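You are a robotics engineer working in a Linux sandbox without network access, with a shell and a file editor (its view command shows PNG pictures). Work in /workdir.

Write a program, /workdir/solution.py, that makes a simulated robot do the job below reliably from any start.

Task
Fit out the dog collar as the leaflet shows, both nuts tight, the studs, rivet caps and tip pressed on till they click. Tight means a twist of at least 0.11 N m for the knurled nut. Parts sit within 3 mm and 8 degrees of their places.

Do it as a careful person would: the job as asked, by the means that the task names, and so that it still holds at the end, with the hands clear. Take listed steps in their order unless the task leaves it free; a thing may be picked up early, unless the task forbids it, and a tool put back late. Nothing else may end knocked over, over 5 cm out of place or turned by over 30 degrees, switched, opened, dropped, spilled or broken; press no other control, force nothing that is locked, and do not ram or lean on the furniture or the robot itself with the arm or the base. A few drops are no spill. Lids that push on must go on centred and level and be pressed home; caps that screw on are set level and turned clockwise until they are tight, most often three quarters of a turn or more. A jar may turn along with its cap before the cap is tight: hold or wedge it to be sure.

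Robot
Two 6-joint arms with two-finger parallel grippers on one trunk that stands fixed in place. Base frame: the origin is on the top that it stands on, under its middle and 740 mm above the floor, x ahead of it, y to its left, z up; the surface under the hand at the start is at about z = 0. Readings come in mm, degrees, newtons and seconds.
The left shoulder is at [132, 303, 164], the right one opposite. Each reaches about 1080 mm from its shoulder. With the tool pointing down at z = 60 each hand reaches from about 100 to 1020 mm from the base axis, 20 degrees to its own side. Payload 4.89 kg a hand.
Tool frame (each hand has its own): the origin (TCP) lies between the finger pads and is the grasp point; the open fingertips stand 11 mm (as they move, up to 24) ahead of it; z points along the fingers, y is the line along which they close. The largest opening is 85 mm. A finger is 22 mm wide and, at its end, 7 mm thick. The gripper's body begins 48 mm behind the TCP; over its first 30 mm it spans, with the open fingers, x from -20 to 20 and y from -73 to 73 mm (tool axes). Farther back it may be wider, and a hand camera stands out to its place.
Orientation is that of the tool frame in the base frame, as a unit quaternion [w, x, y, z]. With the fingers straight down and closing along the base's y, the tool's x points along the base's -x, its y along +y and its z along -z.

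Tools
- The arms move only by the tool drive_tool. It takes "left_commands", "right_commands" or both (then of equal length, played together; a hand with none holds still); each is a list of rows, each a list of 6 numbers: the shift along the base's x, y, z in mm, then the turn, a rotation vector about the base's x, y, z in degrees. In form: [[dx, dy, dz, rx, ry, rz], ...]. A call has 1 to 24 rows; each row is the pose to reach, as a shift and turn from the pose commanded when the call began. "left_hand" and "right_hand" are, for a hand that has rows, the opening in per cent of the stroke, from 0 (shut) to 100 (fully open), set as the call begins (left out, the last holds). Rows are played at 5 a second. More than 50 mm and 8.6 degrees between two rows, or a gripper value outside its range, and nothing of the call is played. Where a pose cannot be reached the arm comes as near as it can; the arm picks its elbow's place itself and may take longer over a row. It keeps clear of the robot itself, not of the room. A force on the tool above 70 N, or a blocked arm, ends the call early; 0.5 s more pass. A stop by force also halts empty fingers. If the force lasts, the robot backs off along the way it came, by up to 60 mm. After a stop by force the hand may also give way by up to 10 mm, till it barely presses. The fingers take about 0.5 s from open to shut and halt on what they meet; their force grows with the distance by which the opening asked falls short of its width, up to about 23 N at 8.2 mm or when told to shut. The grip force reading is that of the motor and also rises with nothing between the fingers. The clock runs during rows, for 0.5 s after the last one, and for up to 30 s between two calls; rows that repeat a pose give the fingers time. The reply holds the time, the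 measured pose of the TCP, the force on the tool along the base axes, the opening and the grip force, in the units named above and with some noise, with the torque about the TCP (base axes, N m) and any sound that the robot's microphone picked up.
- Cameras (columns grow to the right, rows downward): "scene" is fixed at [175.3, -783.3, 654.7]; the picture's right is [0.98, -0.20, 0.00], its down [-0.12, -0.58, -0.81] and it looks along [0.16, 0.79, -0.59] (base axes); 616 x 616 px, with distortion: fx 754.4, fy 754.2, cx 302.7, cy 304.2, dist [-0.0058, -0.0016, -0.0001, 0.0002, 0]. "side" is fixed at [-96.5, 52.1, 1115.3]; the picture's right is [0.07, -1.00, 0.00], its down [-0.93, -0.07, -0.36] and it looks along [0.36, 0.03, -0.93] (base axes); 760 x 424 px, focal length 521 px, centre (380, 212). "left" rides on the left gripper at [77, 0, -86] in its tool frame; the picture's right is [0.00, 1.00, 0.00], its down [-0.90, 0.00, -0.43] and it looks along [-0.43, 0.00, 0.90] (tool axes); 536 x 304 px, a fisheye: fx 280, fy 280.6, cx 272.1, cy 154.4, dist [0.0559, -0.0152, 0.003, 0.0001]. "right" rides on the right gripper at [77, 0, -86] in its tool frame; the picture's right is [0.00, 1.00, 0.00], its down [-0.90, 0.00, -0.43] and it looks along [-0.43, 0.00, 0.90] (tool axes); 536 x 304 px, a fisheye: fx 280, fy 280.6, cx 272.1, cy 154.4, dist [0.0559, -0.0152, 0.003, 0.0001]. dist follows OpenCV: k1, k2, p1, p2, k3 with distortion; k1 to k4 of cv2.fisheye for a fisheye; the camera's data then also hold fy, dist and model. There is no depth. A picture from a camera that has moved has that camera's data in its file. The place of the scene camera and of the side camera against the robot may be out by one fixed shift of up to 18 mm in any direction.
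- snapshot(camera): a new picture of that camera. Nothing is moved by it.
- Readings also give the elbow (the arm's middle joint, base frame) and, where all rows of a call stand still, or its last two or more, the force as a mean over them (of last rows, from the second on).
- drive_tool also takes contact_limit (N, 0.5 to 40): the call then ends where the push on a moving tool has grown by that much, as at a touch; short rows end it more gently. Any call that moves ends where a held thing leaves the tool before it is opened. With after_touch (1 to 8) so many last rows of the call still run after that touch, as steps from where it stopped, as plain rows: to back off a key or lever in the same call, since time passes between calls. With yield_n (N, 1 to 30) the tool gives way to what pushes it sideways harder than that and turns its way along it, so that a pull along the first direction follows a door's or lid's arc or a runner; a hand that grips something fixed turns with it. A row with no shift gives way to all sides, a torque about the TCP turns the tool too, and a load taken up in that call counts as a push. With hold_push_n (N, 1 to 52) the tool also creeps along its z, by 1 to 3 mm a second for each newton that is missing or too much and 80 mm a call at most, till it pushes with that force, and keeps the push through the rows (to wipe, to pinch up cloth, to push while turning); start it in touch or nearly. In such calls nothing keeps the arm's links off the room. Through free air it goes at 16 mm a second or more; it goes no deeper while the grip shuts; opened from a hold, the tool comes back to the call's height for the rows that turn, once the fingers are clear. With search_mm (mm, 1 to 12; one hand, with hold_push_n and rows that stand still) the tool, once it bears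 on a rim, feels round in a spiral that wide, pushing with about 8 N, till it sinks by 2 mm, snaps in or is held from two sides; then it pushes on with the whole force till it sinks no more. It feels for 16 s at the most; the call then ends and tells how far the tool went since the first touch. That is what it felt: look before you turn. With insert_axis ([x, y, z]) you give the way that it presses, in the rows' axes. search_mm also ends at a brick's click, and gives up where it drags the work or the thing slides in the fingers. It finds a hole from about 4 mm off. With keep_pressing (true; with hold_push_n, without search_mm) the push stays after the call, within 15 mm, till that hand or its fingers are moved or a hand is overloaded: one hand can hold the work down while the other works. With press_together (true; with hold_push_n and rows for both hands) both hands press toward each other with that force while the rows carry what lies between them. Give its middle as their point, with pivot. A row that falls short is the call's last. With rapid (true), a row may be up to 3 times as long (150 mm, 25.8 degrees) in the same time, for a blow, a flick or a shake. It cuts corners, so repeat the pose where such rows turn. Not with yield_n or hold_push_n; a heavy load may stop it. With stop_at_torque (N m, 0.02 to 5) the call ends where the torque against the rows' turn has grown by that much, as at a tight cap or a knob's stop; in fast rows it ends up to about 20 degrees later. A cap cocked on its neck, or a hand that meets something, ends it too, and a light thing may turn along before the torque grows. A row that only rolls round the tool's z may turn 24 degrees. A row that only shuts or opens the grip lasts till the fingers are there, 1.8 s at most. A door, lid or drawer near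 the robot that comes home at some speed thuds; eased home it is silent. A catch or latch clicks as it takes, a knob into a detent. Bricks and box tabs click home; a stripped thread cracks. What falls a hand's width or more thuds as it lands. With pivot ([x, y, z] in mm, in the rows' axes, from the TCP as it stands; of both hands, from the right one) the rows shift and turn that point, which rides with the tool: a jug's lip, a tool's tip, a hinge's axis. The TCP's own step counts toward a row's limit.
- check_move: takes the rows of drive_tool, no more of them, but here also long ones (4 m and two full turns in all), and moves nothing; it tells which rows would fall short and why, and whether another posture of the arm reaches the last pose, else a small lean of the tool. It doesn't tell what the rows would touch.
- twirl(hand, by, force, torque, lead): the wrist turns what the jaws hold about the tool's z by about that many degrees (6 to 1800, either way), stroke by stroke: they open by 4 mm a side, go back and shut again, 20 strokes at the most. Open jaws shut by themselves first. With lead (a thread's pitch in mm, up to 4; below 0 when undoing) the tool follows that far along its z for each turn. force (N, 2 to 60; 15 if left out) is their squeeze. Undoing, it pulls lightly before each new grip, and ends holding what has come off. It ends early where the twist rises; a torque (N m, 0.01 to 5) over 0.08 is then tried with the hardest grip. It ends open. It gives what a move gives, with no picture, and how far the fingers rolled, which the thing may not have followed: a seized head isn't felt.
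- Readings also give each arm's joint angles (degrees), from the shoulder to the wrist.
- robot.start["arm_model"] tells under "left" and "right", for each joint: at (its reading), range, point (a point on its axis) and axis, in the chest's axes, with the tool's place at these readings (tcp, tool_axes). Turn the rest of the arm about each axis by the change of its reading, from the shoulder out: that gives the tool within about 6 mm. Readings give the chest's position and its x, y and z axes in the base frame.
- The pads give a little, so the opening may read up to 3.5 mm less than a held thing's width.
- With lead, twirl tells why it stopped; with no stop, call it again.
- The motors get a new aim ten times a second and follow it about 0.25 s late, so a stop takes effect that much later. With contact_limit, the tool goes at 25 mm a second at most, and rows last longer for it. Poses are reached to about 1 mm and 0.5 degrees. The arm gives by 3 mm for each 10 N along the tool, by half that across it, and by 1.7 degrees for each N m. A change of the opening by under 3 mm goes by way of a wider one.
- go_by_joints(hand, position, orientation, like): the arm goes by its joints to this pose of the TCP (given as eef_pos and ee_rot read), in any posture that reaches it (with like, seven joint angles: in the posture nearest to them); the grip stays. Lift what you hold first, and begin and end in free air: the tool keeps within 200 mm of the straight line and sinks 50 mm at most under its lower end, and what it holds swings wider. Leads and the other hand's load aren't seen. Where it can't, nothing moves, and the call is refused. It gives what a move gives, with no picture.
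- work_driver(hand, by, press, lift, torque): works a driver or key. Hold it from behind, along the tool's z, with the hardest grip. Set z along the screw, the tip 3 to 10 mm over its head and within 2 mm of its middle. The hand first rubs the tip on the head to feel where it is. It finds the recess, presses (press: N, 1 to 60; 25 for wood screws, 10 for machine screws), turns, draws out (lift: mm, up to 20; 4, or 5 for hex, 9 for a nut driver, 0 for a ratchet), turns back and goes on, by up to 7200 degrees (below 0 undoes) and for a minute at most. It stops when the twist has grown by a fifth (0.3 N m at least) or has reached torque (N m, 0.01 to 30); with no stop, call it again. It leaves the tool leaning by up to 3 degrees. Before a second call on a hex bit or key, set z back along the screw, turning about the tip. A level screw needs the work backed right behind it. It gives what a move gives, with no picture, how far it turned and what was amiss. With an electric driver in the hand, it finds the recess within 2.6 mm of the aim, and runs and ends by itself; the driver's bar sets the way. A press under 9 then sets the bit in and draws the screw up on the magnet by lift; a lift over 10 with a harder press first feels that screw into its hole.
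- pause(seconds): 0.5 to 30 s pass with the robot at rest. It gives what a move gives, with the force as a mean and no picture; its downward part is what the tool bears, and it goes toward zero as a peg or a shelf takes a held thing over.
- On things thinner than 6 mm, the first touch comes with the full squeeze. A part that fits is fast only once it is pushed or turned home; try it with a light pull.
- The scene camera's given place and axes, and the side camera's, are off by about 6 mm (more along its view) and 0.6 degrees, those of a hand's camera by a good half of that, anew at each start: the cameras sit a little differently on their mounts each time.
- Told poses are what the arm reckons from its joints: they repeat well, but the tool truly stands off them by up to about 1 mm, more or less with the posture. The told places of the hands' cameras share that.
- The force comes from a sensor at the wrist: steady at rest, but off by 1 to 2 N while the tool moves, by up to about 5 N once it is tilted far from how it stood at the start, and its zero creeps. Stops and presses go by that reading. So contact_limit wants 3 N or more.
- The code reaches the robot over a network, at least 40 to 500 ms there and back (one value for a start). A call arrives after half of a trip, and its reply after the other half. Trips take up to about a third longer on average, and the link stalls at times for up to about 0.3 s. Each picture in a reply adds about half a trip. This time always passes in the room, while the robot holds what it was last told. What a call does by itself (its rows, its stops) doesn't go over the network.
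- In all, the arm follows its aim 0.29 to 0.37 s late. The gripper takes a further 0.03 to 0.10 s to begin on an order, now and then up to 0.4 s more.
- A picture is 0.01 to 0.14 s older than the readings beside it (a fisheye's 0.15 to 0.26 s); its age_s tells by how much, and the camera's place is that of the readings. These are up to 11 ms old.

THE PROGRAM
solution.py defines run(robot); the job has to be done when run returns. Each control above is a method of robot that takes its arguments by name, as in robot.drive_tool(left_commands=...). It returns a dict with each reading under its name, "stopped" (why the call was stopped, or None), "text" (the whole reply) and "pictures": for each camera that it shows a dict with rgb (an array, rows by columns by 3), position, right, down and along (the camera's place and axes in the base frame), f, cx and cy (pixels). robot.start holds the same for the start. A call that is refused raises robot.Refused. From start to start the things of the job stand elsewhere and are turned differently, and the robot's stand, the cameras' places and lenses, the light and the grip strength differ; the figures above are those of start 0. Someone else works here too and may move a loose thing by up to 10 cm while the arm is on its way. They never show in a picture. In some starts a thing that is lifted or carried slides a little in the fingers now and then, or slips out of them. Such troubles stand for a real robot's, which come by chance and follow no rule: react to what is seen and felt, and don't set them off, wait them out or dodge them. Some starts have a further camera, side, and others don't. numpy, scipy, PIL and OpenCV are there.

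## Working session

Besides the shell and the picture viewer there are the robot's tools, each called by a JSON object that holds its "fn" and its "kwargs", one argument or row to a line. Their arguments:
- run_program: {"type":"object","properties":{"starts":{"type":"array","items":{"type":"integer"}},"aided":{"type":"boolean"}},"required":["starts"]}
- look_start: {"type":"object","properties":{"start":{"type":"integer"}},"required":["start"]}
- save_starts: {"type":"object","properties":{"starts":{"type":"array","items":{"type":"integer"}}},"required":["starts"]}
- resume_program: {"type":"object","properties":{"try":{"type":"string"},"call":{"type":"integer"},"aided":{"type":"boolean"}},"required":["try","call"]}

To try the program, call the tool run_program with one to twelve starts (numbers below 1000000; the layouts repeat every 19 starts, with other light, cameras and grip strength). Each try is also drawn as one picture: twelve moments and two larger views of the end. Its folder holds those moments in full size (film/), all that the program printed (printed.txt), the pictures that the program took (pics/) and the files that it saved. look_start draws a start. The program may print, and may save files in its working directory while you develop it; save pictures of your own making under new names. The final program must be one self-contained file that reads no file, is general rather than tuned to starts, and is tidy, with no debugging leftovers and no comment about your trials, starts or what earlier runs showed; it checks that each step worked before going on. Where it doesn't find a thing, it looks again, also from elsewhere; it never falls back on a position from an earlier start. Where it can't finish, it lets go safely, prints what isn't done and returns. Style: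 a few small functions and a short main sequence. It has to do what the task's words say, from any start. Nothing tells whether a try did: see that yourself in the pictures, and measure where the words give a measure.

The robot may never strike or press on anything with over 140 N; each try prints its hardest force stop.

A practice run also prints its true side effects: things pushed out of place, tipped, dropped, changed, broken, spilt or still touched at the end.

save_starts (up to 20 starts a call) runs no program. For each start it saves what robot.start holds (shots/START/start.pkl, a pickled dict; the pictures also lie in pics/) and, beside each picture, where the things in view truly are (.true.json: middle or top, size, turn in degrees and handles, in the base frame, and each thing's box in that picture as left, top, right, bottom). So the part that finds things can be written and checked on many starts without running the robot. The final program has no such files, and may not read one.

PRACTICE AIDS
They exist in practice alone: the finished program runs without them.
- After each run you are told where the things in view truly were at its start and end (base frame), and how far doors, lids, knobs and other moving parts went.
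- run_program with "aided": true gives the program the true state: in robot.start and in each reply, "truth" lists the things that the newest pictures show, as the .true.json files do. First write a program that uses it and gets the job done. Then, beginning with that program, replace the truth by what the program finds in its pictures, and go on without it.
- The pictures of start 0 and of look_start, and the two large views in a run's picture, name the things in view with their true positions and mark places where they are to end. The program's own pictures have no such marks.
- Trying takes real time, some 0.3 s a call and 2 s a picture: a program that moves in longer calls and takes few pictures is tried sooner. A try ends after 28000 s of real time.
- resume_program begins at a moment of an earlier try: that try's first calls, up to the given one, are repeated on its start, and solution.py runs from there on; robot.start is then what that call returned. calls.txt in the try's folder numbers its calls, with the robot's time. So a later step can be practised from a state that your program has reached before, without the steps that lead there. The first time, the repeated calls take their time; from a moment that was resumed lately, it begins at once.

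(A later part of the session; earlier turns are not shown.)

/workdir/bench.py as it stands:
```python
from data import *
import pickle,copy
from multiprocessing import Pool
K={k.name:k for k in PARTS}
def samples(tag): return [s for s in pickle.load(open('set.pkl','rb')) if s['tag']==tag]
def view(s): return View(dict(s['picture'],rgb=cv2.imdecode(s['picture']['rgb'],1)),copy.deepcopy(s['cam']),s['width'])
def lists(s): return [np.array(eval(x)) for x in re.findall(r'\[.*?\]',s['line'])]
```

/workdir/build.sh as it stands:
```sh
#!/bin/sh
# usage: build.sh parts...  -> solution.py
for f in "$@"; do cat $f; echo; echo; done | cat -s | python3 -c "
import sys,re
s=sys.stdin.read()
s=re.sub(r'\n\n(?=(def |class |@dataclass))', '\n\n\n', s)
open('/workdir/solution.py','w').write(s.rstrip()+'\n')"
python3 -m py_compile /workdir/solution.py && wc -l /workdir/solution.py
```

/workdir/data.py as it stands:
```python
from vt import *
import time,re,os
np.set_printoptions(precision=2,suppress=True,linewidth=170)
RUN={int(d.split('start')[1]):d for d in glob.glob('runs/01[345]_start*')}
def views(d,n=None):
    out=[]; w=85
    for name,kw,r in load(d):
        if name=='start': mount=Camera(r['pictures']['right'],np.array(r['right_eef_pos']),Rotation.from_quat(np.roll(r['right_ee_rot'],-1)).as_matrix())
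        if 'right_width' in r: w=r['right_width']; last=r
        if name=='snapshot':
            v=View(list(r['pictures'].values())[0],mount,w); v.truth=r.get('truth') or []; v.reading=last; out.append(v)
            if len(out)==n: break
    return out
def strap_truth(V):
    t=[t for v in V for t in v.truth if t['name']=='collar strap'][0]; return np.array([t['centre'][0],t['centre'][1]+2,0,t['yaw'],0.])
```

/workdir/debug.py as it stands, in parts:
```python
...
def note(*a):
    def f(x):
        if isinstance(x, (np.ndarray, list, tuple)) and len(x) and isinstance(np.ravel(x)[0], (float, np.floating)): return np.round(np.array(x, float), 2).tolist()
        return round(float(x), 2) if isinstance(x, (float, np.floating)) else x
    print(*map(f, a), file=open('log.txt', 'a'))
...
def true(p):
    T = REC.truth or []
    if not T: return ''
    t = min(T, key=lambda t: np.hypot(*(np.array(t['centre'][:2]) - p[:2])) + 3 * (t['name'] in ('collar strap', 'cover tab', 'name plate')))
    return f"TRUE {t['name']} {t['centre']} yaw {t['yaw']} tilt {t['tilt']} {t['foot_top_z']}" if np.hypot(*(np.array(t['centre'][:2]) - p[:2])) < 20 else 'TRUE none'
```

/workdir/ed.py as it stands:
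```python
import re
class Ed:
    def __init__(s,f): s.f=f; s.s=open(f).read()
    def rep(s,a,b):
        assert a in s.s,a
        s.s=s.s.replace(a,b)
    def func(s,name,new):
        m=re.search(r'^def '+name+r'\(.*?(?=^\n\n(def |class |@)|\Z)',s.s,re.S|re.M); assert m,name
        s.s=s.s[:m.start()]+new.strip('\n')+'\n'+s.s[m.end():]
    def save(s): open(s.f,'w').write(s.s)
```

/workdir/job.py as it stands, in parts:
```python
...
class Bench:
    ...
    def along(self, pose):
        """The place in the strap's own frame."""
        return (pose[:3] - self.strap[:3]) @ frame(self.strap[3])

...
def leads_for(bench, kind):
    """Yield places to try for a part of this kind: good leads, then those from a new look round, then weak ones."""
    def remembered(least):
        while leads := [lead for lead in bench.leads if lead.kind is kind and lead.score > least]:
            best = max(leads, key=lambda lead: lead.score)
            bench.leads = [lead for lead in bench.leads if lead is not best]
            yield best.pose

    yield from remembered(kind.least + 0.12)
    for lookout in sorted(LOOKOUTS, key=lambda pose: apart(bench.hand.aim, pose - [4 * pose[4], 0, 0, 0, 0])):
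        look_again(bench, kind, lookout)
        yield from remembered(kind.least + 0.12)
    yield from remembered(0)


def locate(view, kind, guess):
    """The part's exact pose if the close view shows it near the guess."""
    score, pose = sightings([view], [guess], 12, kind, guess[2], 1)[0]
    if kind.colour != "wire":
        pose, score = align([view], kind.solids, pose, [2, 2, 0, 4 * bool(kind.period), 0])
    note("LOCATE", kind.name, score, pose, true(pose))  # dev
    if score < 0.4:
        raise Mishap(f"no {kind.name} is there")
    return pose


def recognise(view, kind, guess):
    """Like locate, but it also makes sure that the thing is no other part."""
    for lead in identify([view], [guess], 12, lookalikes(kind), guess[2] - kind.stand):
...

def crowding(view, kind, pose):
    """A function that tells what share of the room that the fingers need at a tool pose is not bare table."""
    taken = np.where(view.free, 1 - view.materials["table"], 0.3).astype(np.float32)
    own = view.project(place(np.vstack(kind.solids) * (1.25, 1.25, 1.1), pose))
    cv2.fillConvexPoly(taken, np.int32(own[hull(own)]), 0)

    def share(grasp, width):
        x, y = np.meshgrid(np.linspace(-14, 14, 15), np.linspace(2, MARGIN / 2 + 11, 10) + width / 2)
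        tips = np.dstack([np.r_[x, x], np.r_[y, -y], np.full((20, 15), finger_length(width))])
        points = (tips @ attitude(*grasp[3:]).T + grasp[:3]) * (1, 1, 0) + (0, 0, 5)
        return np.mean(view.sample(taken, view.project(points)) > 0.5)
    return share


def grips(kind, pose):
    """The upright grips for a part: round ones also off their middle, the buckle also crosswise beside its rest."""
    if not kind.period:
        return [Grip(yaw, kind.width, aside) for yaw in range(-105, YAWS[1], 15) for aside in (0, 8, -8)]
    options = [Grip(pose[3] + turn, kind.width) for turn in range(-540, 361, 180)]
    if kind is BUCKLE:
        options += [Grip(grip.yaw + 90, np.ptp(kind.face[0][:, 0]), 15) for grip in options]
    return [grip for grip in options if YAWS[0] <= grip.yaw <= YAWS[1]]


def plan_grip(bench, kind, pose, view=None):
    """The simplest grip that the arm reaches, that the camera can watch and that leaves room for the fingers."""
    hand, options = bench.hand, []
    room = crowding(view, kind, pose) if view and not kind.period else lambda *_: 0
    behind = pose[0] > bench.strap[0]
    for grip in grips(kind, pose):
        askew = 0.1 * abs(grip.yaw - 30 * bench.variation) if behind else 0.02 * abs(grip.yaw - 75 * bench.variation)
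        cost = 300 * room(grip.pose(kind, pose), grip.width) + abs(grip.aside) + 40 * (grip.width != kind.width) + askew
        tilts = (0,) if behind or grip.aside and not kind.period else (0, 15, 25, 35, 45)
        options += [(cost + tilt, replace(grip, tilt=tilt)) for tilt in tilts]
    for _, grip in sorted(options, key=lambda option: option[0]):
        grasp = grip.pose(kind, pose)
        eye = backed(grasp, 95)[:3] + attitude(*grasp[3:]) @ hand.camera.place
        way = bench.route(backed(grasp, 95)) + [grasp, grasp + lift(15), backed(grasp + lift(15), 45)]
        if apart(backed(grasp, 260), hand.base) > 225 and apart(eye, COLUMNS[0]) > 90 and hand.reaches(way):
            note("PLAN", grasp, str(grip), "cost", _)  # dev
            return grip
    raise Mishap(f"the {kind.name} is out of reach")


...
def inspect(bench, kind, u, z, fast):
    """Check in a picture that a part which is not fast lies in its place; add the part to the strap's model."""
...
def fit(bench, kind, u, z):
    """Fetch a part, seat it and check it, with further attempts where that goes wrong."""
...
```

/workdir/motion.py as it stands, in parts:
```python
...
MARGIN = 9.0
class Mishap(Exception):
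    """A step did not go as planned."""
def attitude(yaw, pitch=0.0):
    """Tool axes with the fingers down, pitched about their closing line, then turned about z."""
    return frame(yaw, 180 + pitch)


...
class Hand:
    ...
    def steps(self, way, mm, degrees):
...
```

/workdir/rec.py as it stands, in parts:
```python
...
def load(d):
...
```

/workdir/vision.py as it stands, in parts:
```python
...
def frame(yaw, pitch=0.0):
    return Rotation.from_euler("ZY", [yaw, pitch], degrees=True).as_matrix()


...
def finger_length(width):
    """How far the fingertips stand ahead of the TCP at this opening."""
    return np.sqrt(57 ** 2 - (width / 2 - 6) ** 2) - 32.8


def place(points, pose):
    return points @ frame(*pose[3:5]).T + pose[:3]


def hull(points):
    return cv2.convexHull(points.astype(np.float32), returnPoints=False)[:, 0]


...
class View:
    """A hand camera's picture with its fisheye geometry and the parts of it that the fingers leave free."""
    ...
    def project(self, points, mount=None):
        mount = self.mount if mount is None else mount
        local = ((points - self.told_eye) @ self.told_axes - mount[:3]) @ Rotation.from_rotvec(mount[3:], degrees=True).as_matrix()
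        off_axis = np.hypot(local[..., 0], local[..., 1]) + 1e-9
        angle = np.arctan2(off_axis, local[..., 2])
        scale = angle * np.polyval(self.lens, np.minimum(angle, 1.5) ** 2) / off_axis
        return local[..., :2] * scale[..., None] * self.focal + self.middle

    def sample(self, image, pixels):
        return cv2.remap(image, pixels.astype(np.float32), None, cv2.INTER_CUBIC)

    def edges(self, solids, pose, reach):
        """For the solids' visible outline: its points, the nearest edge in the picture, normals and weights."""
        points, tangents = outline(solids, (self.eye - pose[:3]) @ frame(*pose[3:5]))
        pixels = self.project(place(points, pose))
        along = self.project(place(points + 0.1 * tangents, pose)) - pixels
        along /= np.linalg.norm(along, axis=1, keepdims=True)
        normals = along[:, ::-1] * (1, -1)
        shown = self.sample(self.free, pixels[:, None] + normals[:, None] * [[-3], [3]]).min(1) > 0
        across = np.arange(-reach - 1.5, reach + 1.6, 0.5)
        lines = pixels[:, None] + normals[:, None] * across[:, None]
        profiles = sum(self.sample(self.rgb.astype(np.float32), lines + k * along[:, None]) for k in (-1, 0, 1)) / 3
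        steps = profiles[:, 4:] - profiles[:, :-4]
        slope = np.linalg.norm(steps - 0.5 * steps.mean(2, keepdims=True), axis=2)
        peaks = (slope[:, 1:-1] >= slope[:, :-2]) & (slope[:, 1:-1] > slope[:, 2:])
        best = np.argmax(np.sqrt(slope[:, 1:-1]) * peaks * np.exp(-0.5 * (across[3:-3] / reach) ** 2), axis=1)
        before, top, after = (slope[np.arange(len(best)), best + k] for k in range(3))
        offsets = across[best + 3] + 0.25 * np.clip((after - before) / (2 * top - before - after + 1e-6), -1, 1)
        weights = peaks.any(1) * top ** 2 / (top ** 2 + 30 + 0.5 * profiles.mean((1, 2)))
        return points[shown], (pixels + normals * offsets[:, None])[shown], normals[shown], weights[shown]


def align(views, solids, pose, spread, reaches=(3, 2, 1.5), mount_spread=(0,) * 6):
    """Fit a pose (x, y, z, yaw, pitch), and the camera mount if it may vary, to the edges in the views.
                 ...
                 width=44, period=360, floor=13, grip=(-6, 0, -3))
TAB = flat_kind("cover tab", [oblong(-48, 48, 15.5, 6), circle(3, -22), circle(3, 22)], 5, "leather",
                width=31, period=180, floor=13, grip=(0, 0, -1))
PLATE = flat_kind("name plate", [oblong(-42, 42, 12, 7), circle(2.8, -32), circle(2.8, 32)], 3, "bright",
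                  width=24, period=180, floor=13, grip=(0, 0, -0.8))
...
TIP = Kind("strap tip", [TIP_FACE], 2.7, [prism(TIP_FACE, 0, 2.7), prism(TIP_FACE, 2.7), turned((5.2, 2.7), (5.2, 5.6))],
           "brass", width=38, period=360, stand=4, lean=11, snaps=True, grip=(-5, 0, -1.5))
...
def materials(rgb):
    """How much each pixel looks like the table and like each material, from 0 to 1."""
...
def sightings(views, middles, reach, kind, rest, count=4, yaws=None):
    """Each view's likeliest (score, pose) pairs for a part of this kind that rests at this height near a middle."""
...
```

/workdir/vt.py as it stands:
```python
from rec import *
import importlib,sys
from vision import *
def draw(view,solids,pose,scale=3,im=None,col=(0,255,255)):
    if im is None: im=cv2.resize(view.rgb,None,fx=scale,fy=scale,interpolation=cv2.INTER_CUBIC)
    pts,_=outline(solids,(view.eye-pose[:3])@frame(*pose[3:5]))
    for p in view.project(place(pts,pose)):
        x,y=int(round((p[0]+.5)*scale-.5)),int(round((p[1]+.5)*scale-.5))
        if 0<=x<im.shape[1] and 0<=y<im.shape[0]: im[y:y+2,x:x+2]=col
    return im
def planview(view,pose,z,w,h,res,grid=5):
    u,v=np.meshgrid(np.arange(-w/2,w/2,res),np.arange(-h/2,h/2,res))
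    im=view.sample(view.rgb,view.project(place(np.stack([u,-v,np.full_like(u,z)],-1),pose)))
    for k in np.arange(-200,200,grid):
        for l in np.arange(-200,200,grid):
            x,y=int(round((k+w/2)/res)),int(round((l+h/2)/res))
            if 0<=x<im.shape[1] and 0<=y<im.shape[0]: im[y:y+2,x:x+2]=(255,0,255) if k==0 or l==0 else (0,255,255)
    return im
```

```bash
cd /workdir && cat > t2.py <<'E'
from bench import *
S=samples('LOCATE')
for s in S:
    p=lists(s)[0]; sh=float(re.search(r' (\d\.\d+) \[',s['line'])[1]); far=s['picture']['position'][2]>170
    e=np.hypot(*(p[:2]-s['centre'][:2]))
    if s['kind'] in('buckle','rivet cap') and (e>2.3 or sh<.42): print(s['run'][5:],s['pic'],far,s['line'][7:130])
E
python3 t2.py
```

```text
019_start103 45 True rivet cap 0.9 0.35 [48.45, 221.48, 0.0, 0.0, 0.0] TRUE rivet cap [49.0, 220.0, 5.0] yaw -55.0 tilt 0 [0.0, 10.0]
019_start106 41 True rivet cap 0.93 0.35 [297.01, -22.67, 0.0, 0.0, 0.0] TRUE rivet cap [297.0, -23.0, 5.0] yaw -107.0 tilt 0 [0.0, 10.0]
019_start109 37 True rivet cap 0.94 0.4 [209.33, -123.53, 0.0, 0.0, 0.0] TRUE rivet cap [210.0, -123.0, 5.0] yaw 151.0 tilt 0 [0.0, 10.0]
019_start109 41 True rivet cap 0.92 0.37 [129.2, -195.01, 0.0, 0.0, 0.0] TRUE rivet cap [128.0, -196.0, 5.0] yaw 100.0 tilt 0 [0.0, 10.0]
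019_start110 41 True rivet cap 0.92 0.31 [196.85, 62.81, 0.0, 0.0, 0.0] TRUE rivet cap [196.0, 62.0, 5.0] yaw -123.0 tilt 0 [0.0, 10.0]
019_start111 18 True buckle 0.65 0.56 [271.33, 226.0, 0.0, 89.72, 0.0] TRUE buckle [270.0, 222.0, 16.0] yaw -90.0 tilt 0 [13.0, 18.0]
019_start111 19 False buckle 0.66 0.3 [270.26, 229.48, 0.0, 90.72, 0.0] TRUE buckle [270.0, 222.0, 16.0] yaw -90.0 tilt 0 [13.0, 18.0]
019_start111 52 True buckle 0.66 0.59 [271.02, 227.99, 0.0, 89.68, 0.0] TRUE buckle [270.0, 222.0, 16.0] yaw -90.0 tilt 0 [13.0, 18.0]
019_start111 53 False buckle 0.68 0.41 [270.05, 229.32, 0.0, 90.69, 0.0] TRUE buckle [270.0, 222.0, 16.0] yaw -90.0 tilt 0 [13.0, 18.0]
019_start112 13 True buckle 0.45 0.47 [282.37, 207.51, 13.0, 90.27, 0.0] TRUE buckle [275.0, 202.0, 16.0] yaw -90.0 tilt 0 [13.0, 18.0]
019_start112 14 False buckle 0.89 0.61 [282.81, 209.34, 13.0, 90.62, 0.0] TRUE buckle [275.0, 202.0, 16.0] yaw -90.0 tilt 0 [13.0, 18.0]
019_start112 17 True buckle 0.49 0.57 [260.04, 209.74, 0.0, 87.29, 0.0] TRUE buckle [251.0, 203.0, 8.0] yaw -92.0 tilt 180 [5.0, 10.0]
019_start112 18 False buckle 0.89 0.43 [259.59, 215.25, 0.0, 87.28, 0.0] TRUE buckle [251.0, 203.0, 8.0] yaw -92.0 tilt 180 [5.0, 10.0]
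019_start112 23 True buckle 0.81 0.55 [238.04, 192.52, 0.0, 87.64, 0.0] TRUE buckle [247.0, 203.0, 8.0] yaw -91.0 tilt 180 [5.0, 10.0]
019_start112 31 True buckle 0.7 0.55 [239.33, 192.42, 0.0, 91.91, 0.0] TRUE buckle [247.0, 203.0, 8.0] yaw -91.0 tilt 180 [5.0, 10.0]
019_start112 32 False buckle 0.9 0.49 [238.49, 190.39, 0.0, 88.42, 0.0] TRUE buckle [247.0, 203.0, 8.0] yaw -91.0 tilt 180 [5.0, 10.0]
019_start112 34 True buckle 0.72 0.51 [238.21, 192.12, 0.0, 92.13, 0.0] TRUE buckle [247.0, 203.0, 8.0] yaw -91.0 tilt 180 [5.0, 10.0]
019_start112 35 False buckle 0.9 0.49 [237.84, 190.64, 0.0, 89.21, 0.0] TRUE buckle [247.0, 203.0, 8.0] yaw -91.0 tilt 180 [5.0, 10.0]
019_start112 44 True buckle 0.62 0.45 [239.51, 191.35, 0.0, 89.16, 0.0] TRUE buckle [247.0, 203.0, 8.0] yaw -91.0 tilt 180 [5.0, 10.0]
019_start112 47 True buckle 0.7 0.53 [239.18, 191.9, 0.0, 86.81, 0.0] TRUE buckle [247.0, 203.0, 8.0] yaw -91.0 tilt 180 [5.0, 10.0]
019_start112 57 True buckle 0.46 0.52 [254.88, 209.04, 0.0, 88.85, 0.0] TRUE buckle [247.0, 203.0, 8.0] yaw -91.0 tilt 180 [5.0, 10.0]
019_start112 60 True buckle 0.75 0.58 [237.84, 192.88, 0.0, 88.37, 0.0] TRUE buckle [247.0, 203.0, 8.0] yaw -91.0 tilt 180 [5.0, 10.0]
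019_start112 71 True buckle 0.65 0.51 [239.46, 192.22, 0.0, 88.84, 0.0] TRUE buckle [247.0, 203.0, 8.0] yaw -91.0 tilt 180 [5.0, 10.0]
019_start112 72 False buckle 0.89 0.47 [238.72, 190.64, 0.0, 88.45, 0.0] TRUE buckle [247.0, 203.0, 8.0] yaw -91.0 tilt 180 [5.0, 10.0]
019_start112 75 True buckle 0.77 0.51 [237.9, 191.3, 0.0, 87.62, 0.0] TRUE buckle [247.0, 203.0, 8.0] yaw -91.0 tilt 180 [5.0, 10.0]
019_start112 84 True buckle 0.76 0.46 [238.59, 192.24, 0.0, 91.97, 0.0] TRUE buckle [247.0, 203.0, 8.0] yaw -91.0 tilt 180 [5.0, 10.0]
019_start112 85 False buckle 0.9 0.46 [238.19, 190.6, 0.0, 90.23, 0.0] TRUE buckle [247.0, 203.0, 8.0] yaw -91.0 tilt 180 [5.0, 10.0]
020_start104 134 True rivet cap 0.44 0.41 [348.35, 186.27, 0.0, 0.0, 0.0] TRUE rivet cap [349.0, 186.0, 5.0] yaw 154.0 tilt 0 [0.0, 10.0]
020_start108 14 False buckle 0.84 0.55 [161.26, 287.72, 13.0, 84.98, 0.0] TRUE buckle [161.0, 285.0, 16.0] yaw -95.0 tilt 0 [13.0, 18.0]
020_start111 37 True rivet cap 0.69 0.41 [474.36, 80.44, 0.0, 0.0, 0.0] TRUE rivet cap [474.0, 80.0, 5.0] yaw 35.0 tilt 0 [0.0, 10.0]
020_start114 39 True rivet cap 0.9 0.37 [259.35, 31.01, 0.0, 0.0, 0.0] TRUE rivet cap [260.0, 31.0, 5.0] yaw 140.0 tilt 0 [0.0, 10.0]
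020_start114 45 True rivet cap 0.95 0.39 [51.92, 76.6, 0.0, 0.0, 0.0] TRUE rivet cap [53.0, 77.0, 5.0] yaw -59.0 tilt 0 [0.0, 10.0]
020_start116 41 True rivet cap 0.88 0.41 [316.2, -138.8, 0.0, 0.0, 0.0] TRUE rivet cap [317.0, -139.0, 5.0] yaw -93.0 tilt 0 [0.0, 10.0]
020_start117 13 True buckle 0.96 0.41 [276.06, 300.13, 13.0, 89.72, 0.0] TRUE buckle [275.0, 302.0, 16.0] yaw -90.0 tilt 0 [13.0, 18.0]
020_start117 41 True rivet cap 0.78 0.41 [170.36, 355.58, 0.0, 0.0, 0.0] TRUE rivet cap [169.0, 354.0, 5.0] yaw -133.0 tilt 0 [0.0, 10.0]
020_start118 37 True rivet cap 0.83 0.35 [464.44, 14.0, 0.0, 0.0, 0.0] TRUE rivet cap [464.0, 14.0, 5.0] yaw 30.0 tilt 0 [0.0, 10.0]
020_start119 37 True rivet cap 0.94 0.4 [26.35, -94.19, 0.0, 0.0, 0.0] TRUE rivet cap [26.0, -94.0, 5.0] yaw -34.0 tilt 0 [0.0, 10.0]
020_start119 43 True rivet cap 0.79 0.35 [214.93, -49.72, 0.0, 0.0, 0.0] TRUE rivet cap [214.0, -50.0, 5.0] yaw -87.0 tilt 0 [0.0, 10.0]
021_start104 61 False rivet cap 0.34 [344.68, 186.13, 0.0, 0.0, 0.0] TRUE rivet cap [349.0, 186.0, 5.0] yaw 154.0 tilt 0 [0.0, 10.0]
021_start104 75 False rivet cap 0.32 [344.8, 184.75, 0.0, 0.0, 0.0] TRUE rivet cap [349.0, 186.0, 5.0] yaw 154.0 tilt 0 [0.0, 10.0]
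021_start104 87 False rivet cap 0.34 [344.26, 186.42, 0.0, 0.0, 0.0] TRUE rivet cap [349.0, 186.0, 5.0] yaw 154.0 tilt 0 [0.0, 10.0]
021_start119 37 True rivet cap 0.4 [26.59, -94.0, 0.0, 0.0, 0.0] TRUE rivet cap [26.0, -94.0, 5.0] yaw -34.0 tilt 0 [0.0, 10.0]
021_start119 44 True rivet cap 0.39 [26.56, -94.18, 0.0, 0.0, 0.0] TRUE rivet cap [26.0, -94.0, 5.0] yaw -34.0 tilt 0 [0.0, 10.0]
021_start123 66 True rivet cap 0.29 [350.13, 186.12, 0.0, 0.0, 0.0] TRUE rivet cap [349.0, 186.0, 5.0] yaw 154.0 tilt 0 [0.0, 10.0]
021_start123 81 False rivet cap 0.4 [345.25, 187.09, 0.0, 0.0, 0.0] TRUE rivet cap [349.0, 186.0, 5.0] yaw 154.0 tilt 0 [0.0, 10.0]
021_start123 106 True rivet cap 0.3 [348.03, 185.41, 0.0, 0.0, 0.0] TRUE rivet cap [349.0, 186.0, 5.0] yaw 157.0 tilt 0 [0.0, 10.0]
021_start123 118 False rivet cap 0.29 [345.11, 184.79, 0.0, 0.0, 0.0] TRUE rivet cap [349.0, 186.0, 5.0] yaw 157.0 tilt 0 [0.0, 10.0]
021_start123 133 False rivet cap 0.3 [345.04, 184.73, 0.0, 0.0, 0.0] TRUE rivet cap [349.0, 186.0, 5.0] yaw 157.0 tilt 0 [0.0, 10.0]
```

```bash
cd /workdir && cat > t3.py <<'E'
from bench import *
import vision,collections,inspect,textwrap
src=textwrap.dedent(inspect.getsource(View.edges))
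def variant(c,lum):
    s=src.replace('steps = profiles[:, 4:] - profiles[:, :-4]',f'light = np.log(np.maximum(profiles, 0) + {c}) * (profiles.mean((1, 2), keepdims=True) + {c}); steps = light[:, 4:] - light[:, :-4]').replace('0.5 * steps.mean',f'{lum} * steps.mean')
    g=dict(vision.__dict__); exec(s,g); return g['edges']
VAR={'old':View.edges,'log25':variant(25,.5),'log10.7':variant(10,.7),'log25.8':variant(25,.8)}
def one(s):
    v=view(s); k=K[s['kind']]; p=lists(s)[0]; out=[]
    t=np.array(s['centre'][:2])
    if k is TIP: t=t-4.2*frame(p[3])[:2,0]
    guess=np.r_[t+np.random.default_rng(s['pic']).normal(0,1,2),p[2:]]
    sc,pose=sightings([v],[guess],12,k,guess[2],1)[0]
    for name,f in VAR.items():
        View.edges=f
        fits=[align([v],k.solids,pose+np.r_[d*v.tool_axes[:2,0],0,0,0],[2,2,0,4*bool(k.period),0]) for d in (0,-3,3)]
        a=fits[0]; b=max(fits,key=lambda f:f[1])
        out.append([a[1],np.hypot(*(a[0][:2]-t)),b[1],np.hypot(*(b[0][:2]-t))])
    return (s['kind'],bool(s['picture']['position'][2]>170)),out
S=[s for s in samples('LOCATE') if s['tilt']<20 and K[s['kind']].colour!='wire' and '019_start112' not in s['run'] and s['kind'] not in('cover tab','name plate')]
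D=collections.defaultdict(list)
for k,o in Pool(2).map(one,S): D[k].append(o)
for k in sorted(D):
    A=np.array(D[k]); print(k,len(A))
    for i,n in enumerate(VAR):
        a=A[:,i]; print('   ',n.ljust(8),'share',np.percentile(a[:,0],[0,50]),'err',np.percentile(a[:,1],[50,95,100]),' multi',np.percentile(a[:,2],[0,50]),'err',np.percentile(a[:,3],[50,95,100]))
E
time python3 t3.py
```

```text
('cone stud', False) 50
    old      share [0.63 0.77] err [0.78 1.74 2.16]  multi [0.63 0.77] err [0.78 1.76 2.18]
    log25    share [0.63 0.77] err [0.81 1.83 2.26]  multi [0.63 0.78] err [0.81 1.83 2.26]
    log10.7  share [0.5  0.67] err [0.81 1.88 2.3 ]  multi [0.5  0.67] err [0.81 1.9  2.3 ]
    log25.8  share [0.38 0.56] err [0.77 1.85 2.29]  multi [0.38 0.56] err [0.78 1.85 2.29]
('cone stud', True) 51
    old      share [0.37 0.64] err [0.74 1.92 2.67]  multi [0.42 0.65] err [0.63 1.58 2.  ]
    log25    share [0.37 0.64] err [0.73 1.91 2.59]  multi [0.43 0.66] err [0.65 1.57 2.  ]
    log10.7  share [0.32 0.54] err [0.72 1.88 2.61]  multi [0.32 0.56] err [0.67 1.56 1.98]
    log25.8  share [0.23 0.45] err [0.72 1.86 2.63]  multi [0.23 0.46] err [0.69 1.64 1.96]
('knurled nut', False) 61
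    old      share [0.73 0.89] err [0.73 1.51 1.97]  multi [0.73 0.89] err [0.74 1.51 1.98]
    log25    share [0.53 0.82] err [0.79 1.46 2.09]  multi [0.55 0.82] err [0.83 1.49 2.09]
    log10.7  share [0.43 0.69] err [1.01 1.8  2.38]  multi [0.48 0.69] err [1.08 1.84 2.44]
    log25.8  share [0.45 0.67] err [1.07 1.88 2.45]  multi [0.48 0.68] err [1.07 1.89 2.45]
('knurled nut', True) 63
    old      share [0.62 0.84] err [0.65 1.42 1.75]  multi [0.62 0.84] err [0.65 1.42 1.72]
    log25    share [0.66 0.78] err [0.64 1.47 2.05]  multi [0.66 0.81] err [0.73 1.49 2.01]
    log10.7  share [0.67 0.72] err [0.75 1.6  2.16]  multi [0.68 0.73] err [0.79 1.54 2.16]
    log25.8  share [0.65 0.7 ] err [0.69 1.58 2.09]  multi [0.66 0.71] err [0.77 1.49 2.05]
('red stud', False) 48
    old      share [0.49 0.75] err [0.71 1.63 1.79]  multi [0.52 0.75] err [0.76 1.63 1.79]
    log25    share [0.5  0.75] err [0.68 1.63 1.77]  multi [0.5  0.75] err [0.66 1.63 1.77]
    log10.7  share [0.46 0.69] err [0.68 1.63 1.81]  multi [0.46 0.69] err [0.66 1.63 1.81]
    log25.8  share [0.45 0.65] err [0.65 1.61 1.81]  multi [0.45 0.65] err [0.65 1.61 1.81]
('red stud', True) 49
    old      share [0.58 0.73] err [0.79 1.54 2.32]  multi [0.58 0.75] err [0.86 1.58 2.19]
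    log25    share [0.46 0.63] err [0.83 1.56 2.71]  multi [0.54 0.67] err [0.92 1.93 2.47]
    log10.7  share [0.36 0.56] err [0.86 1.6  2.79]  multi [0.43 0.57] err [0.95 1.96 2.66]
    log25.8  share [0.38 0.51] err [0.9  1.62 2.73]  multi [0.38 0.52] err [0.93 1.87 2.73]
('rivet cap', False) 62
    old      share [0.29 0.74] err [0.7  4.15 4.73]  multi [0.39 0.76] err [0.6  1.31 2.01]
    log25    share [0.31 0.84] err [0.77 3.97 4.42]  multi [0.51 0.84] err [0.7  1.31 1.79]
    log10.7  share [0.28 0.81] err [0.95 3.73 4.22]  multi [0.6  0.83] err [0.81 1.44 1.89]
    log25.8  share [0.24 0.81] err [0.92 3.74 4.29]  multi [0.53 0.82] err [0.76 1.46 1.84]
('rivet cap', True) 73
    old      share [0.3  0.48] err [0.9  1.99 2.75]  multi [0.36 0.5 ] err [1.   1.98 2.33]
    log25    share [0.51 0.8 ] err [0.65 1.43 1.59]  multi [0.51 0.81] err [0.68 1.47 1.79]
    log10.7  share [0.54 0.77] err [0.62 1.55 1.85]  multi [0.67 0.79] err [0.72 1.62 2.02]
    log25.8  share [0.57 0.74] err [0.62 1.57 1.85]  multi [0.66 0.77] err [0.73 1.72 2.09]
('strap tip', False) 31
    old      share [0.55 0.7 ] err [0.71 1.45 1.72]  multi [0.57 0.71] err [0.71 1.62 1.78]
    log25    share [0.6  0.81] err [0.72 1.63 1.74]  multi [0.61 0.81] err [0.74 1.62 1.74]
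    log10.7  share [0.43 0.74] err [0.68 1.46 1.69]  multi [0.46 0.75] err [0.79 1.61 2.62]
    log25.8  share [0.46 0.67] err [0.71 1.61 1.72]  multi [0.49 0.69] err [0.81 1.7  2.57]
('strap tip', True) 31
    old      share [0.62 0.95] err [0.65 1.17 1.55]  multi [0.62 0.95] err [0.65 1.3  1.45]
    log25    share [0.62 0.94] err [0.68 1.28 1.51]  multi [0.64 0.94] err [0.69 1.26 1.52]
    log10.7  share [0.54 0.87] err [0.71 1.27 1.54]  multi [0.58 0.87] err [0.85 1.46 1.66]
    log25.8  share [0.49 0.74] err [0.74 1.46 2.65]  multi [0.58 0.75] err [0.85 2.09 2.65]
('teal stud', False) 52
    old      share [0.56 0.72] err [0.61 1.48 1.9 ]  multi [0.56 0.72] err [0.61 1.48 1.9 ]
    log25    share [0.59 0.71] err [0.63 1.49 1.91]  multi [0.59 0.71] err [0.63 1.49 1.91]
    log10.7  share [0.52 0.65] err [0.67 1.52 1.86]  multi [0.52 0.66] err [0.67 1.52 2.14]
    log25.8  share [0.48 0.61] err [0.67 1.52 1.82]  multi [0.48 0.61] err [0.69 1.52 1.82]
('teal stud', True) 52
    old      share [0.53 0.74] err [0.66 1.37 1.95]  multi [0.53 0.75] err [0.66 1.37 1.95]
    log25    share [0.43 0.68] err [0.72 1.38 2.1 ]  multi [0.46 0.68] err [0.8  2.02 2.75]
    log10.7  share [0.3  0.56] err [0.8  1.48 2.13]  multi [0.42 0.58] err [0.91 1.92 2.59]
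    log25.8  share [0.31 0.52] err [0.71 1.51 2.11]  multi [0.37 0.53] err [0.84 1.87 2.34]
real	0m25.126s
user	0m47.518s
sys	0m0.426s
```

```bash
cd /workdir && sed -i "s/^VAR=.*/VAR={'old':View.edges,'log50':variant(50,.5),'log90':variant(90,.5)}/" t3.py && sed -i "s/a=A\[:,i\]; print(.*/a=A[:,i]; print('   ',n.ljust(8),' multi',np.percentile(a[:,2],[0,5,50]),'err',np.percentile(a[:,3],[50,95,100]))/" t3.py && python3 t3.py; cat t_cal.py
```

```text
('cone stud', False) 50
    old       multi [0.63 0.65 0.77] err [0.78 1.76 2.18]
    log50     multi [0.63 0.65 0.78] err [0.81 1.84 2.25]
    log90     multi [0.63 0.64 0.77] err [0.8  1.8  2.21]
('cone stud', True) 51
    old       multi [0.42 0.48 0.65] err [0.63 1.58 2.  ]
    log50     multi [0.42 0.51 0.66] err [0.63 1.57 2.02]
    log90     multi [0.42 0.49 0.66] err [0.64 1.56 1.94]
('knurled nut', False) 61
    old       multi [0.73 0.81 0.89] err [0.74 1.51 1.98]
    log50     multi [0.56 0.76 0.84] err [0.8  1.49 2.05]
    log90     multi [0.63 0.78 0.86] err [0.78 1.49 2.06]
('knurled nut', True) 63
    old       multi [0.62 0.74 0.84] err [0.65 1.42 1.72]
    log50     multi [0.68 0.73 0.84] err [0.7  1.48 1.93]
    log90     multi [0.76 0.77 0.86] err [0.69 1.45 1.85]
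('red stud', False) 48
    old       multi [0.52 0.67 0.75] err [0.76 1.63 1.79]
    log50     multi [0.52 0.65 0.76] err [0.67 1.64 1.77]
    log90     multi [0.53 0.65 0.76] err [0.66 1.65 1.77]
('red stud', True) 49
    old       multi [0.58 0.64 0.75] err [0.86 1.58 2.19]
    log50     multi [0.55 0.58 0.69] err [0.91 1.88 2.28]
    log90     multi [0.55 0.61 0.7 ] err [0.9  1.85 2.23]
('rivet cap', False) 62
    old       multi [0.39 0.54 0.76] err [0.6  1.31 2.01]
    log50     multi [0.63 0.7  0.83] err [0.67 1.3  1.67]
    log90     multi [0.59 0.68 0.81] err [0.64 1.27 1.61]
('rivet cap', True) 73
    old       multi [0.36 0.39 0.5 ] err [1.   1.98 2.33]
    log50     multi [0.47 0.55 0.8 ] err [0.74 1.53 2.14]
    log90     multi [0.43 0.46 0.74] err [0.8  1.49 1.56]
('strap tip', False) 31
    old       multi [0.57 0.59 0.71] err [0.71 1.62 1.78]
    log50     multi [0.61 0.63 0.8 ] err [0.74 1.65 1.68]
    log90     multi [0.59 0.63 0.77] err [0.75 1.53 1.68]
('strap tip', True) 31
    old       multi [0.62 0.71 0.95] err [0.65 1.3  1.45]
    log50     multi [0.66 0.72 0.93] err [0.67 1.3  1.53]
    log90     multi [0.69 0.71 0.94] err [0.7  1.27 1.54]
('teal stud', False) 52
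    old       multi [0.56 0.66 0.72] err [0.61 1.48 1.9 ]
    log50     multi [0.6  0.63 0.72] err [0.64 1.48 2.16]
    log90     multi [0.59 0.65 0.72] err [0.62 1.47 2.11]
('teal stud', True) 52
    old       multi [0.53 0.61 0.75] err [0.66 1.37 1.95]
    log50     multi [0.5  0.56 0.7 ] err [0.74 1.9  2.04]
    log90     multi [0.52 0.57 0.71] err [0.73 1.61 2.  ]
from data import *
from itertools import product
from multiprocessing import Pool
def find(view):
    fits = [align([view], STRAP, pose * (1, 1, 0, 1, 1), [20, 20, 0, 3, 0], (6, 4, 3, 2))
            for _, pose in sightings([view], [view.focus], 350, JIG, 12)]
    return max(fits, key=lambda fit: fit[1])
def calibrate(far, near, strap):
    mount = far[0].mount
    strap, _ = align(far + near[:1], STRAP, strap, [8, 8, 0, 1, 0], (6, 4, 3), [0, 0, 6, 0.4, 0.4, 0.4])
    first, fits = mount.copy(), []
    for shift in product((0, -7, 7), repeat=2):
        mount[:] = first + np.r_[shift, 0, 0, 0, 0]
        guess = strap + np.r_[near[0].told_axes[:2, :2] @ shift, 0, 0, 0]
        pose, share = align(near, STRAP, guess, [8, 8, 0, 1, 0], (12, 9, 7, 5, 3, 2), [4, 4, 3, 0.2, 0.2, 0.2])
        fits.append((share, pose, mount.copy()))
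    _, strap, mount[:] = max(fits, key=lambda fit: fit[0])
    strap, share = align(far + near, STRAP, strap, [8, 8, 0, 1, 0], (3, 2, 1.5, 1.5), [4, 4, 6, 0.4, 0.4, 0.4])
    return strap, share, np.sort([f[0] for f in fits])[::-1]
def one(a):
    d,seed=a
    V=views(d,13); T=strap_truth(V)
    e=np.random.default_rng(seed).normal(0,[4,4,4,.3,.3,.3])*(seed>0)
    for v in V:
        v.told_eye=v.told_eye+v.told_axes@e[:3]; v.told_axes=v.told_axes@Rotation.from_rotvec(e[3:],degrees=True).as_matrix()
    p,s0=find(V[0]); p[3]=nearest(p[3],0); t=time.process_time()
    near=sorted(V[10:13],key=lambda v:abs(v.tool_axes[0,1]))
    strap,share,f=calibrate(V[:5],near,p)
    return f"{d[5:]} {s0:.2f} err {(strap-T)[[0,1,3]]} {share:.2f} {V[0].mount[:3]} {f[[0,1,2,4,8]]} {time.process_time()-t:.0f}s"
if __name__=='__main__':
    D=sorted(glob.glob('runs/019_start*'))
    for l in Pool(2).map(one,[(d,0) for d in D]+[(d,k+1) for k,d in enumerate(D)]): print(l)
```

```bash
cd /workdir && cat > t4.py <<'E'
from data import *
names={'buckle','lead ring','cover tab','name plate','knurled nut','rivet cap','cone stud','stone stud','strap tip'}
import json
seen=set()
for d in sorted(glob.glob('runs/01[345]_start*'),key=lambda d:int(d.split('start')[1])%19):
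    T={}
    f=open(d+'/rec.pkl','rb'); k=0
    while k<11:
        n,kw,r=pickle.load(f); k+=n=='snapshot'
        for t in r.get('truth') or []: T[(t['name'],*t['centre'])]=t
    P=np.array([t['centre'] for t in T.values() if t['name'] in names]); O=[t for t in T.values() if t['name'] not in names|{'collar strap'}]
    s=[t for t in T.values() if t['name']=='collar strap'][0]['centre']
    print(int(d.split('start')[1])%19,s[:2],'parts x',P[:,0].min(),P[:,0].max(),'y',P[:,1].min(),P[:,1].max(),{t['name'] for t in O} - seen, min([t['centre'][1] for t in O]+[999]))
    seen|={t['name'] for t in O}
E
python3 t4.py
```

```text
0 [345.0, 48.0] parts x 53.0 461.0 y -303.0 323.0 {'tip rest', 'leaflet', 'pattern card', 'parts rest'} -232.0
1 [345.0, 48.0] parts x 152.0 467.0 y -320.0 252.0 {'letter n type'} -274.0
2 [395.0, -52.0] parts x 171.0 516.0 y -430.0 205.0 {'letter a type', 'letter d type'} -381.0
3 [395.0, 48.0] parts x 112.0 487.0 y -336.0 354.0 set() -283.0
4 [395.0, -152.0] parts x 137.0 486.0 y -432.0 215.0 set() -460.0
5 [295.0, 48.0] parts x 26.0 385.0 y -94.0 289.0 set() -287.0
6 [395.0, -252.0] parts x 171.0 460.0 y -602.0 152.0 {'letter i type', 'letter o type'} -569.0
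7 [395.0, -152.0] parts x 188.0 531.0 y -453.0 181.0 set() -462.0
8 [295.0, 48.0] parts x 49.0 416.0 y -159.0 367.0 set() -296.0
9 [395.0, 48.0] parts x 144.0 527.0 y -324.0 286.0 set() -303.0
10 [395.0, -52.0] parts x 126.0 509.0 y -254.0 282.0 set() -353.0
11 [395.0, -2.0] parts x 100.0 501.0 y -336.0 258.0 set() -306.0
12 [395.0, -2.0] parts x 162.0 492.0 y -323.0 296.0 set() -333.0
13 [295.0, 48.0] parts x 59.0 403.0 y -84.0 408.0 set() -246.0
14 [345.0, -2.0] parts x 13.0 448.0 y -388.0 144.0 set() -313.0
15 [395.0, -152.0] parts x 111.0 407.0 y -403.0 201.0 set() -478.0
16 [395.0, -52.0] parts x 114.0 521.0 y -388.0 222.0 set() -325.0
17 [395.0, -52.0] parts x 134.0 506.0 y -263.0 239.0 set() -397.0
18 [295.0, 98.0] parts x 73.0 414.0 y -327.0 363.0 set() -184.0
```

```bash
cd /workdir && python3 - <<'E'
from ed import Ed
e=Ed('vision.py')
e.rep('''        steps = profiles[:, 4:] - profiles[:, :-4]
''','''        brightness = profiles.mean((1, 2))
        steps = np.log((profiles[:, 4:] + 70) / (profiles[:, :-4] + 70)) * (brightness + 70)[:, None, None]
''')
e.rep("0.5 * profiles.mean((1, 2)))","0.5 * brightness)")
e.save()
e=Ed('job.py')
e.rep("return (pose[:3] - self.strap[:3]) @ frame(self.strap[3])","return (pose[..., :3] - self.strap[:3]) @ frame(self.strap[3])")
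e.func('locate','''
def locate(view, kind, guess):
    """The part's exact pose if the close view shows it near the guess."""
    score, pose = sightings([view], [guess], 12, kind, guess[2], 1)[0]
    if kind.colour != "wire":
        fits = [align([view], kind.solids, pose + np.r_[shift * view.tool_axes[:2, 0], 0, 0, 0],
                      [2, 2, 0, 4 * bool(kind.period), 0]) for shift in (0, -3, 3)]
        pose, score = max(fits, key=lambda fit: fit[1])
    note("LOCATE", kind.name, score, pose, true(pose))  # dev
    if score < 0.36:
        raise Mishap(f"no {kind.name} is there")
    return pose
''')
e.func('crowding','''
def crowding(bench, view, kind, pose):
    """A function that tells what share of the room that the fingers need at a tool pose is not bare table."""
    taken = np.where(view.free, 1 - view.materials["table"], 0.3).astype(np.float32)
    own = view.project(place(np.vstack(kind.solids) * (1.25, 1.25, 1.1), pose))
    cv2.fillConvexPoly(taken, np.int32(own[hull(own)]), 0)

    def share(grasp, width):
        x, y = np.meshgrid(np.linspace(-13, 13, 15), np.linspace(2, MARGIN / 2 + 11, 10) + width / 2)
        tips = np.dstack([np.r_[x, x], np.r_[y, -y], np.full((20, 15), finger_length(width))])
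        points = (tips @ attitude(*grasp[3:]).T + grasp[:3]) * (1, 1, 0) + (0, 0, 5)
        u, v, _ = np.abs(bench.along(points)).transpose(2, 0, 1)
        return np.mean(np.where((u < 285) & (v < 48), v < 40, view.sample(taken, view.project(points)) > 0.5))
    return share
''')
e.rep("crowding(view, kind, pose) if","crowding(bench, view, kind, pose) if")
e.rep("for aside in (0, 8, -8)]","for aside in (0, 4, -4, 7, -7)]")
e.rep("yield from remembered(0)","yield from remembered(0.2)")
e.save()
E
cat > t5.py <<'E'
from bench import *
import vision_v3,collections
def one(s):
    k=K[s['kind']]; L=lists(s); out=[]
    for f in (vision_v3.View.edges,NEW):
        View.edges=f; v=view(s)
        if s['tag']=='HELD':
            due=L[2]; loose=bool(k.period)
            fits = [align([v], k.solids, due + np.r_[shift * v.tool_axes[:, 0], 0, 0], [1.5, 1.5, 0, loose, 3 * loose]) for shift in (0, 2.5, -2.5, 5)]
            pose, share = max(fits, key=lambda fit: fit[1] - 0.05 * np.hypot(*(fit[0]-due)[:2]))
        else:
            due=L[1]; pose,share=align([v], k.solids, due, [1.5, 1.5, 0, 2 * bool(k.period), 0], (4, 3, 2, 1.5))
        out.append([share,*((pose-due)[:3]@v.tool_axes)[:2],pose[4]])
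    return (s['tag'],s['kind']),out
NEW=View.edges
S=[s for s in samples('HELD')+samples('SEATED') if s['tilt']<5 and '019_' not in s['run']]
D=collections.defaultdict(list)
for k,o in Pool(2).map(one,S): D[k].append(o)
for k in sorted(D):
    A=np.array(D[k]); print(k,len(A),*[f"| sh {np.percentile(a[:,0],[0,50])} x {np.median(a[:,1]):.2f}+-{a[:,1].std():.2f} y {np.median(a[:,2]):.2f}+-{a[:,2].std():.2f}" for a in A.swapaxes(0,1)])
E
python3 t5.py; python3 t_cal.py | cut -c1-130
```

```text
('HELD', 'buckle') 25 | sh [0.52 0.66] x 0.26+-0.82 y 0.12+-0.32 | sh [0.49 0.67] x 0.29+-0.77 y 0.19+-0.31
('HELD', 'cone stud') 32 | sh [0.55 0.81] x -0.19+-0.41 y 0.05+-0.47 | sh [0.48 0.78] x -0.11+-0.41 y 0.05+-0.45
('HELD', 'cover tab') 21 | sh [0.72 0.8 ] x -0.12+-0.58 y 0.07+-0.43 | sh [0.75 0.8 ] x -0.08+-0.57 y 0.09+-0.43
('HELD', 'knurled nut') 42 | sh [0.57 0.69] x -0.05+-0.32 y 0.15+-0.40 | sh [0.59 0.71] x -0.00+-0.32 y 0.08+-0.41
('HELD', 'lead ring') 21 | sh [0.51 0.69] x 0.65+-0.45 y 0.11+-0.49 | sh [0.6  0.68] x 0.63+-0.77 y 0.05+-0.44
('HELD', 'name plate') 21 | sh [0.66 0.82] x 0.00+-0.54 y 0.19+-0.43 | sh [0.6  0.73] x -0.17+-0.59 y 0.15+-0.40
('HELD', 'red stud') 32 | sh [0.43 0.61] x -0.44+-0.38 y -0.01+-0.30 | sh [0.52 0.7 ] x -0.45+-0.38 y -0.03+-0.34
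('HELD', 'rivet cap') 38 | sh [0.27 0.79] x -0.38+-0.60 y 0.09+-0.41 | sh [0.15 0.77] x -0.34+-0.40 y 0.11+-0.42
('HELD', 'strap tip') 14 | sh [0.52 0.64] x -0.20+-0.40 y 0.29+-0.52 | sh [0.51 0.66] x -0.18+-0.32 y 0.29+-0.39
('HELD', 'teal stud') 32 | sh [0.36 0.64] x -0.28+-0.40 y 0.10+-0.30 | sh [0.5  0.72] x -0.36+-0.41 y 0.07+-0.35
('SEATED', 'buckle') 21 | sh [0.45 0.63] x -0.09+-0.77 y -0.01+-0.42 | sh [0.57 0.69] x -0.19+-0.71 y -0.02+-0.43
('SEATED', 'cone stud') 32 | sh [0.68 0.81] x 0.26+-0.38 y 0.02+-0.25 | sh [0.61 0.82] x 0.25+-0.39 y -0.02+-0.26
('SEATED', 'cover tab') 21 | sh [0.69 0.75] x -0.32+-0.71 y 0.16+-0.49 | sh [0.65 0.76] x -0.39+-0.71 y 0.17+-0.50
('SEATED', 'knurled nut') 42 | sh [0.54 0.67] x -0.20+-0.44 y -0.02+-0.27 | sh [0.59 0.72] x -0.18+-0.45 y -0.10+-0.26
('SEATED', 'lead ring') 21 | sh [0.5  0.64] x 0.05+-0.88 y 0.37+-0.62 | sh [0.49 0.68] x 0.25+-0.71 y 0.35+-0.61
('SEATED', 'name plate') 21 | sh [0.81 0.9 ] x -0.30+-0.48 y -0.04+-0.32 | sh [0.83 0.89] x -0.35+-0.51 y -0.08+-0.31
('SEATED', 'red stud') 32 | sh [0.68 0.81] x 0.29+-0.43 y -0.01+-0.22 | sh [0.5  0.76] x 0.45+-0.44 y 0.02+-0.22
('SEATED', 'rivet cap') 38 | sh [0.31 0.85] x 0.07+-0.46 y 0.07+-0.45 | sh [0.25 0.83] x 0.23+-0.44 y 0.10+-0.30
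('SEATED', 'strap tip') 14 | sh [0.51 0.66] x -0.57+-0.62 y 0.21+-0.28 | sh [0.56 0.77] x -0.63+-0.68 y 0.16+-0.25
('SEATED', 'teal stud') 32 | sh [0.68 0.8 ] x 0.05+-0.42 y -0.00+-0.24 | sh [0.66 0.79] x -0.05+-0.45 y -0.02+-0.22
019_start101 0.82 err [-0.57 -0.37 -0.06] 0.79 [ 2.12  1.69 -0.95] [0.75 0.75 0.75 0.47 0.45] 3s
019_start102 0.80 err [ 1.26  0.13 -0.01] 0.79 [-1.06 -2.17  3.18] [0.69 0.69 0.69 0.48 0.37] 4s
019_start103 0.83 err [ 0.54 -0.01 -0.01] 0.83 [-0.99  0.48  2.59] [0.72 0.71 0.71 0.55 0.49] 3s
019_start104 0.89 err [-0.47  0.29 -0.01] 0.81 [ 1.93 -2.75 -1.55] [0.75 0.75 0.75 0.51 0.49] 3s
019_start105 0.72 err [-0.21  0.37 -0.03] 0.83 [-1.51  6.02 -5.13] [0.74 0.74 0.74 0.52 0.45] 3s
019_start106 0.83 err [-0.14 -0.56 -0.06] 0.79 [3.47 0.56 2.73] [0.7  0.7  0.48 0.46 0.36] 3s
019_start107 0.71 err [-0.15 -0.25 -0.02] 0.82 [ 1.17 -0.82 -6.89] [0.76 0.76 0.76 0.54 0.47] 3s
019_start108 0.86 err [-0.33  0.49  0.07] 0.82 [ 0.42 -0.32  0.44] [0.73 0.72 0.72 0.72 0.44] 3s
019_start109 0.81 err [ 0.26 -0.51 -0.02] 0.83 [ 2.02 -2.59 -4.95] [0.73 0.73 0.73 0.47 0.45] 3s
019_start110 0.76 err [0.79 0.63 0.12] 0.78 [ 2.    1.05 -6.09] [0.73 0.73 0.72 0.5  0.42] 3s
019_start111 0.69 err [ 0.09 -0.12 -0.12] 0.79 [ 0.18  2.1  -5.94] [0.71 0.71 0.71 0.47 0.42] 4s
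019_start112 0.61 err [-0.26 -0.16  0.01] 0.80 [0.33 0.4  7.11] [0.73 0.73 0.73 0.72 0.44] 3s
019_start101 0.80 err [-0.57 -0.37 -0.06] 0.79 [ 0.75 -1.58 -2.28] [0.75 0.75 0.75 0.5  0.43] 3s
019_start102 0.82 err [ 1.26  0.13 -0.01] 0.79 [-1.87 -0.13  4.81] [0.69 0.69 0.69 0.48 0.44] 3s
019_start103 0.87 err [ 0.54 -0.01 -0.01] 0.83 [-9.17 10.69  0.97] [0.71 0.51 0.51 0.49 0.4 ] 3s
019_start104 0.71 err [-0.47  0.29 -0.01] 0.81 [ 4.47 -2.08 -8.24] [0.75 0.74 0.74 0.52 0.42] 4s
019_start105 0.69 err [-0.21  0.37 -0.03] 0.83 [ 1.73 11.31 -4.15] [0.74 0.53 0.53 0.5  0.43] 4s
019_start106 0.58 err [-0.14 -0.57 -0.06] 0.79 [-0.86 -6.56 12.94] [0.71 0.7  0.7  0.47 0.38] 4s
019_start107 0.79 err [-0.15 -0.25 -0.02] 0.82 [ 1.15 -1.98 -5.8 ] [0.76 0.76 0.76 0.5  0.47] 4s
019_start108 0.78 err [-0.33  0.49  0.07] 0.82 [7.44 5.03 5.8 ] [0.72 0.72 0.72 0.45 0.36] 4s
019_start109 0.86 err [ 0.26 -0.51 -0.02] 0.83 [ 5.22 -3.54  1.72] [0.73 0.73 0.73 0.48 0.36] 4s
019_start110 0.83 err [0.79 0.63 0.12] 0.78 [ 6.41  3.94 -2.98] [0.73 0.73 0.72 0.5  0.41] 4s
019_start111 0.56 err [ 0.09 -0.12 -0.12] 0.79 [  0.03  -3.31 -10.85] [0.71 0.71 0.71 0.48 0.37] 4s
019_start112 0.68 err [-0.26 -0.17  0.01] 0.80 [ 0.35 -3.77  4.17] [0.73 0.73 0.55 0.48 0.39] 3s
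```

```bash
cd /workdir && ./build.sh vision.py motion.py job.py debug.py; df -h /workdir | tail -1; du -sh runs
```

```text
966 /workdir/solution.py
/dev/vda        252G  4.5G   77G   6% /
2.6G	runs
```

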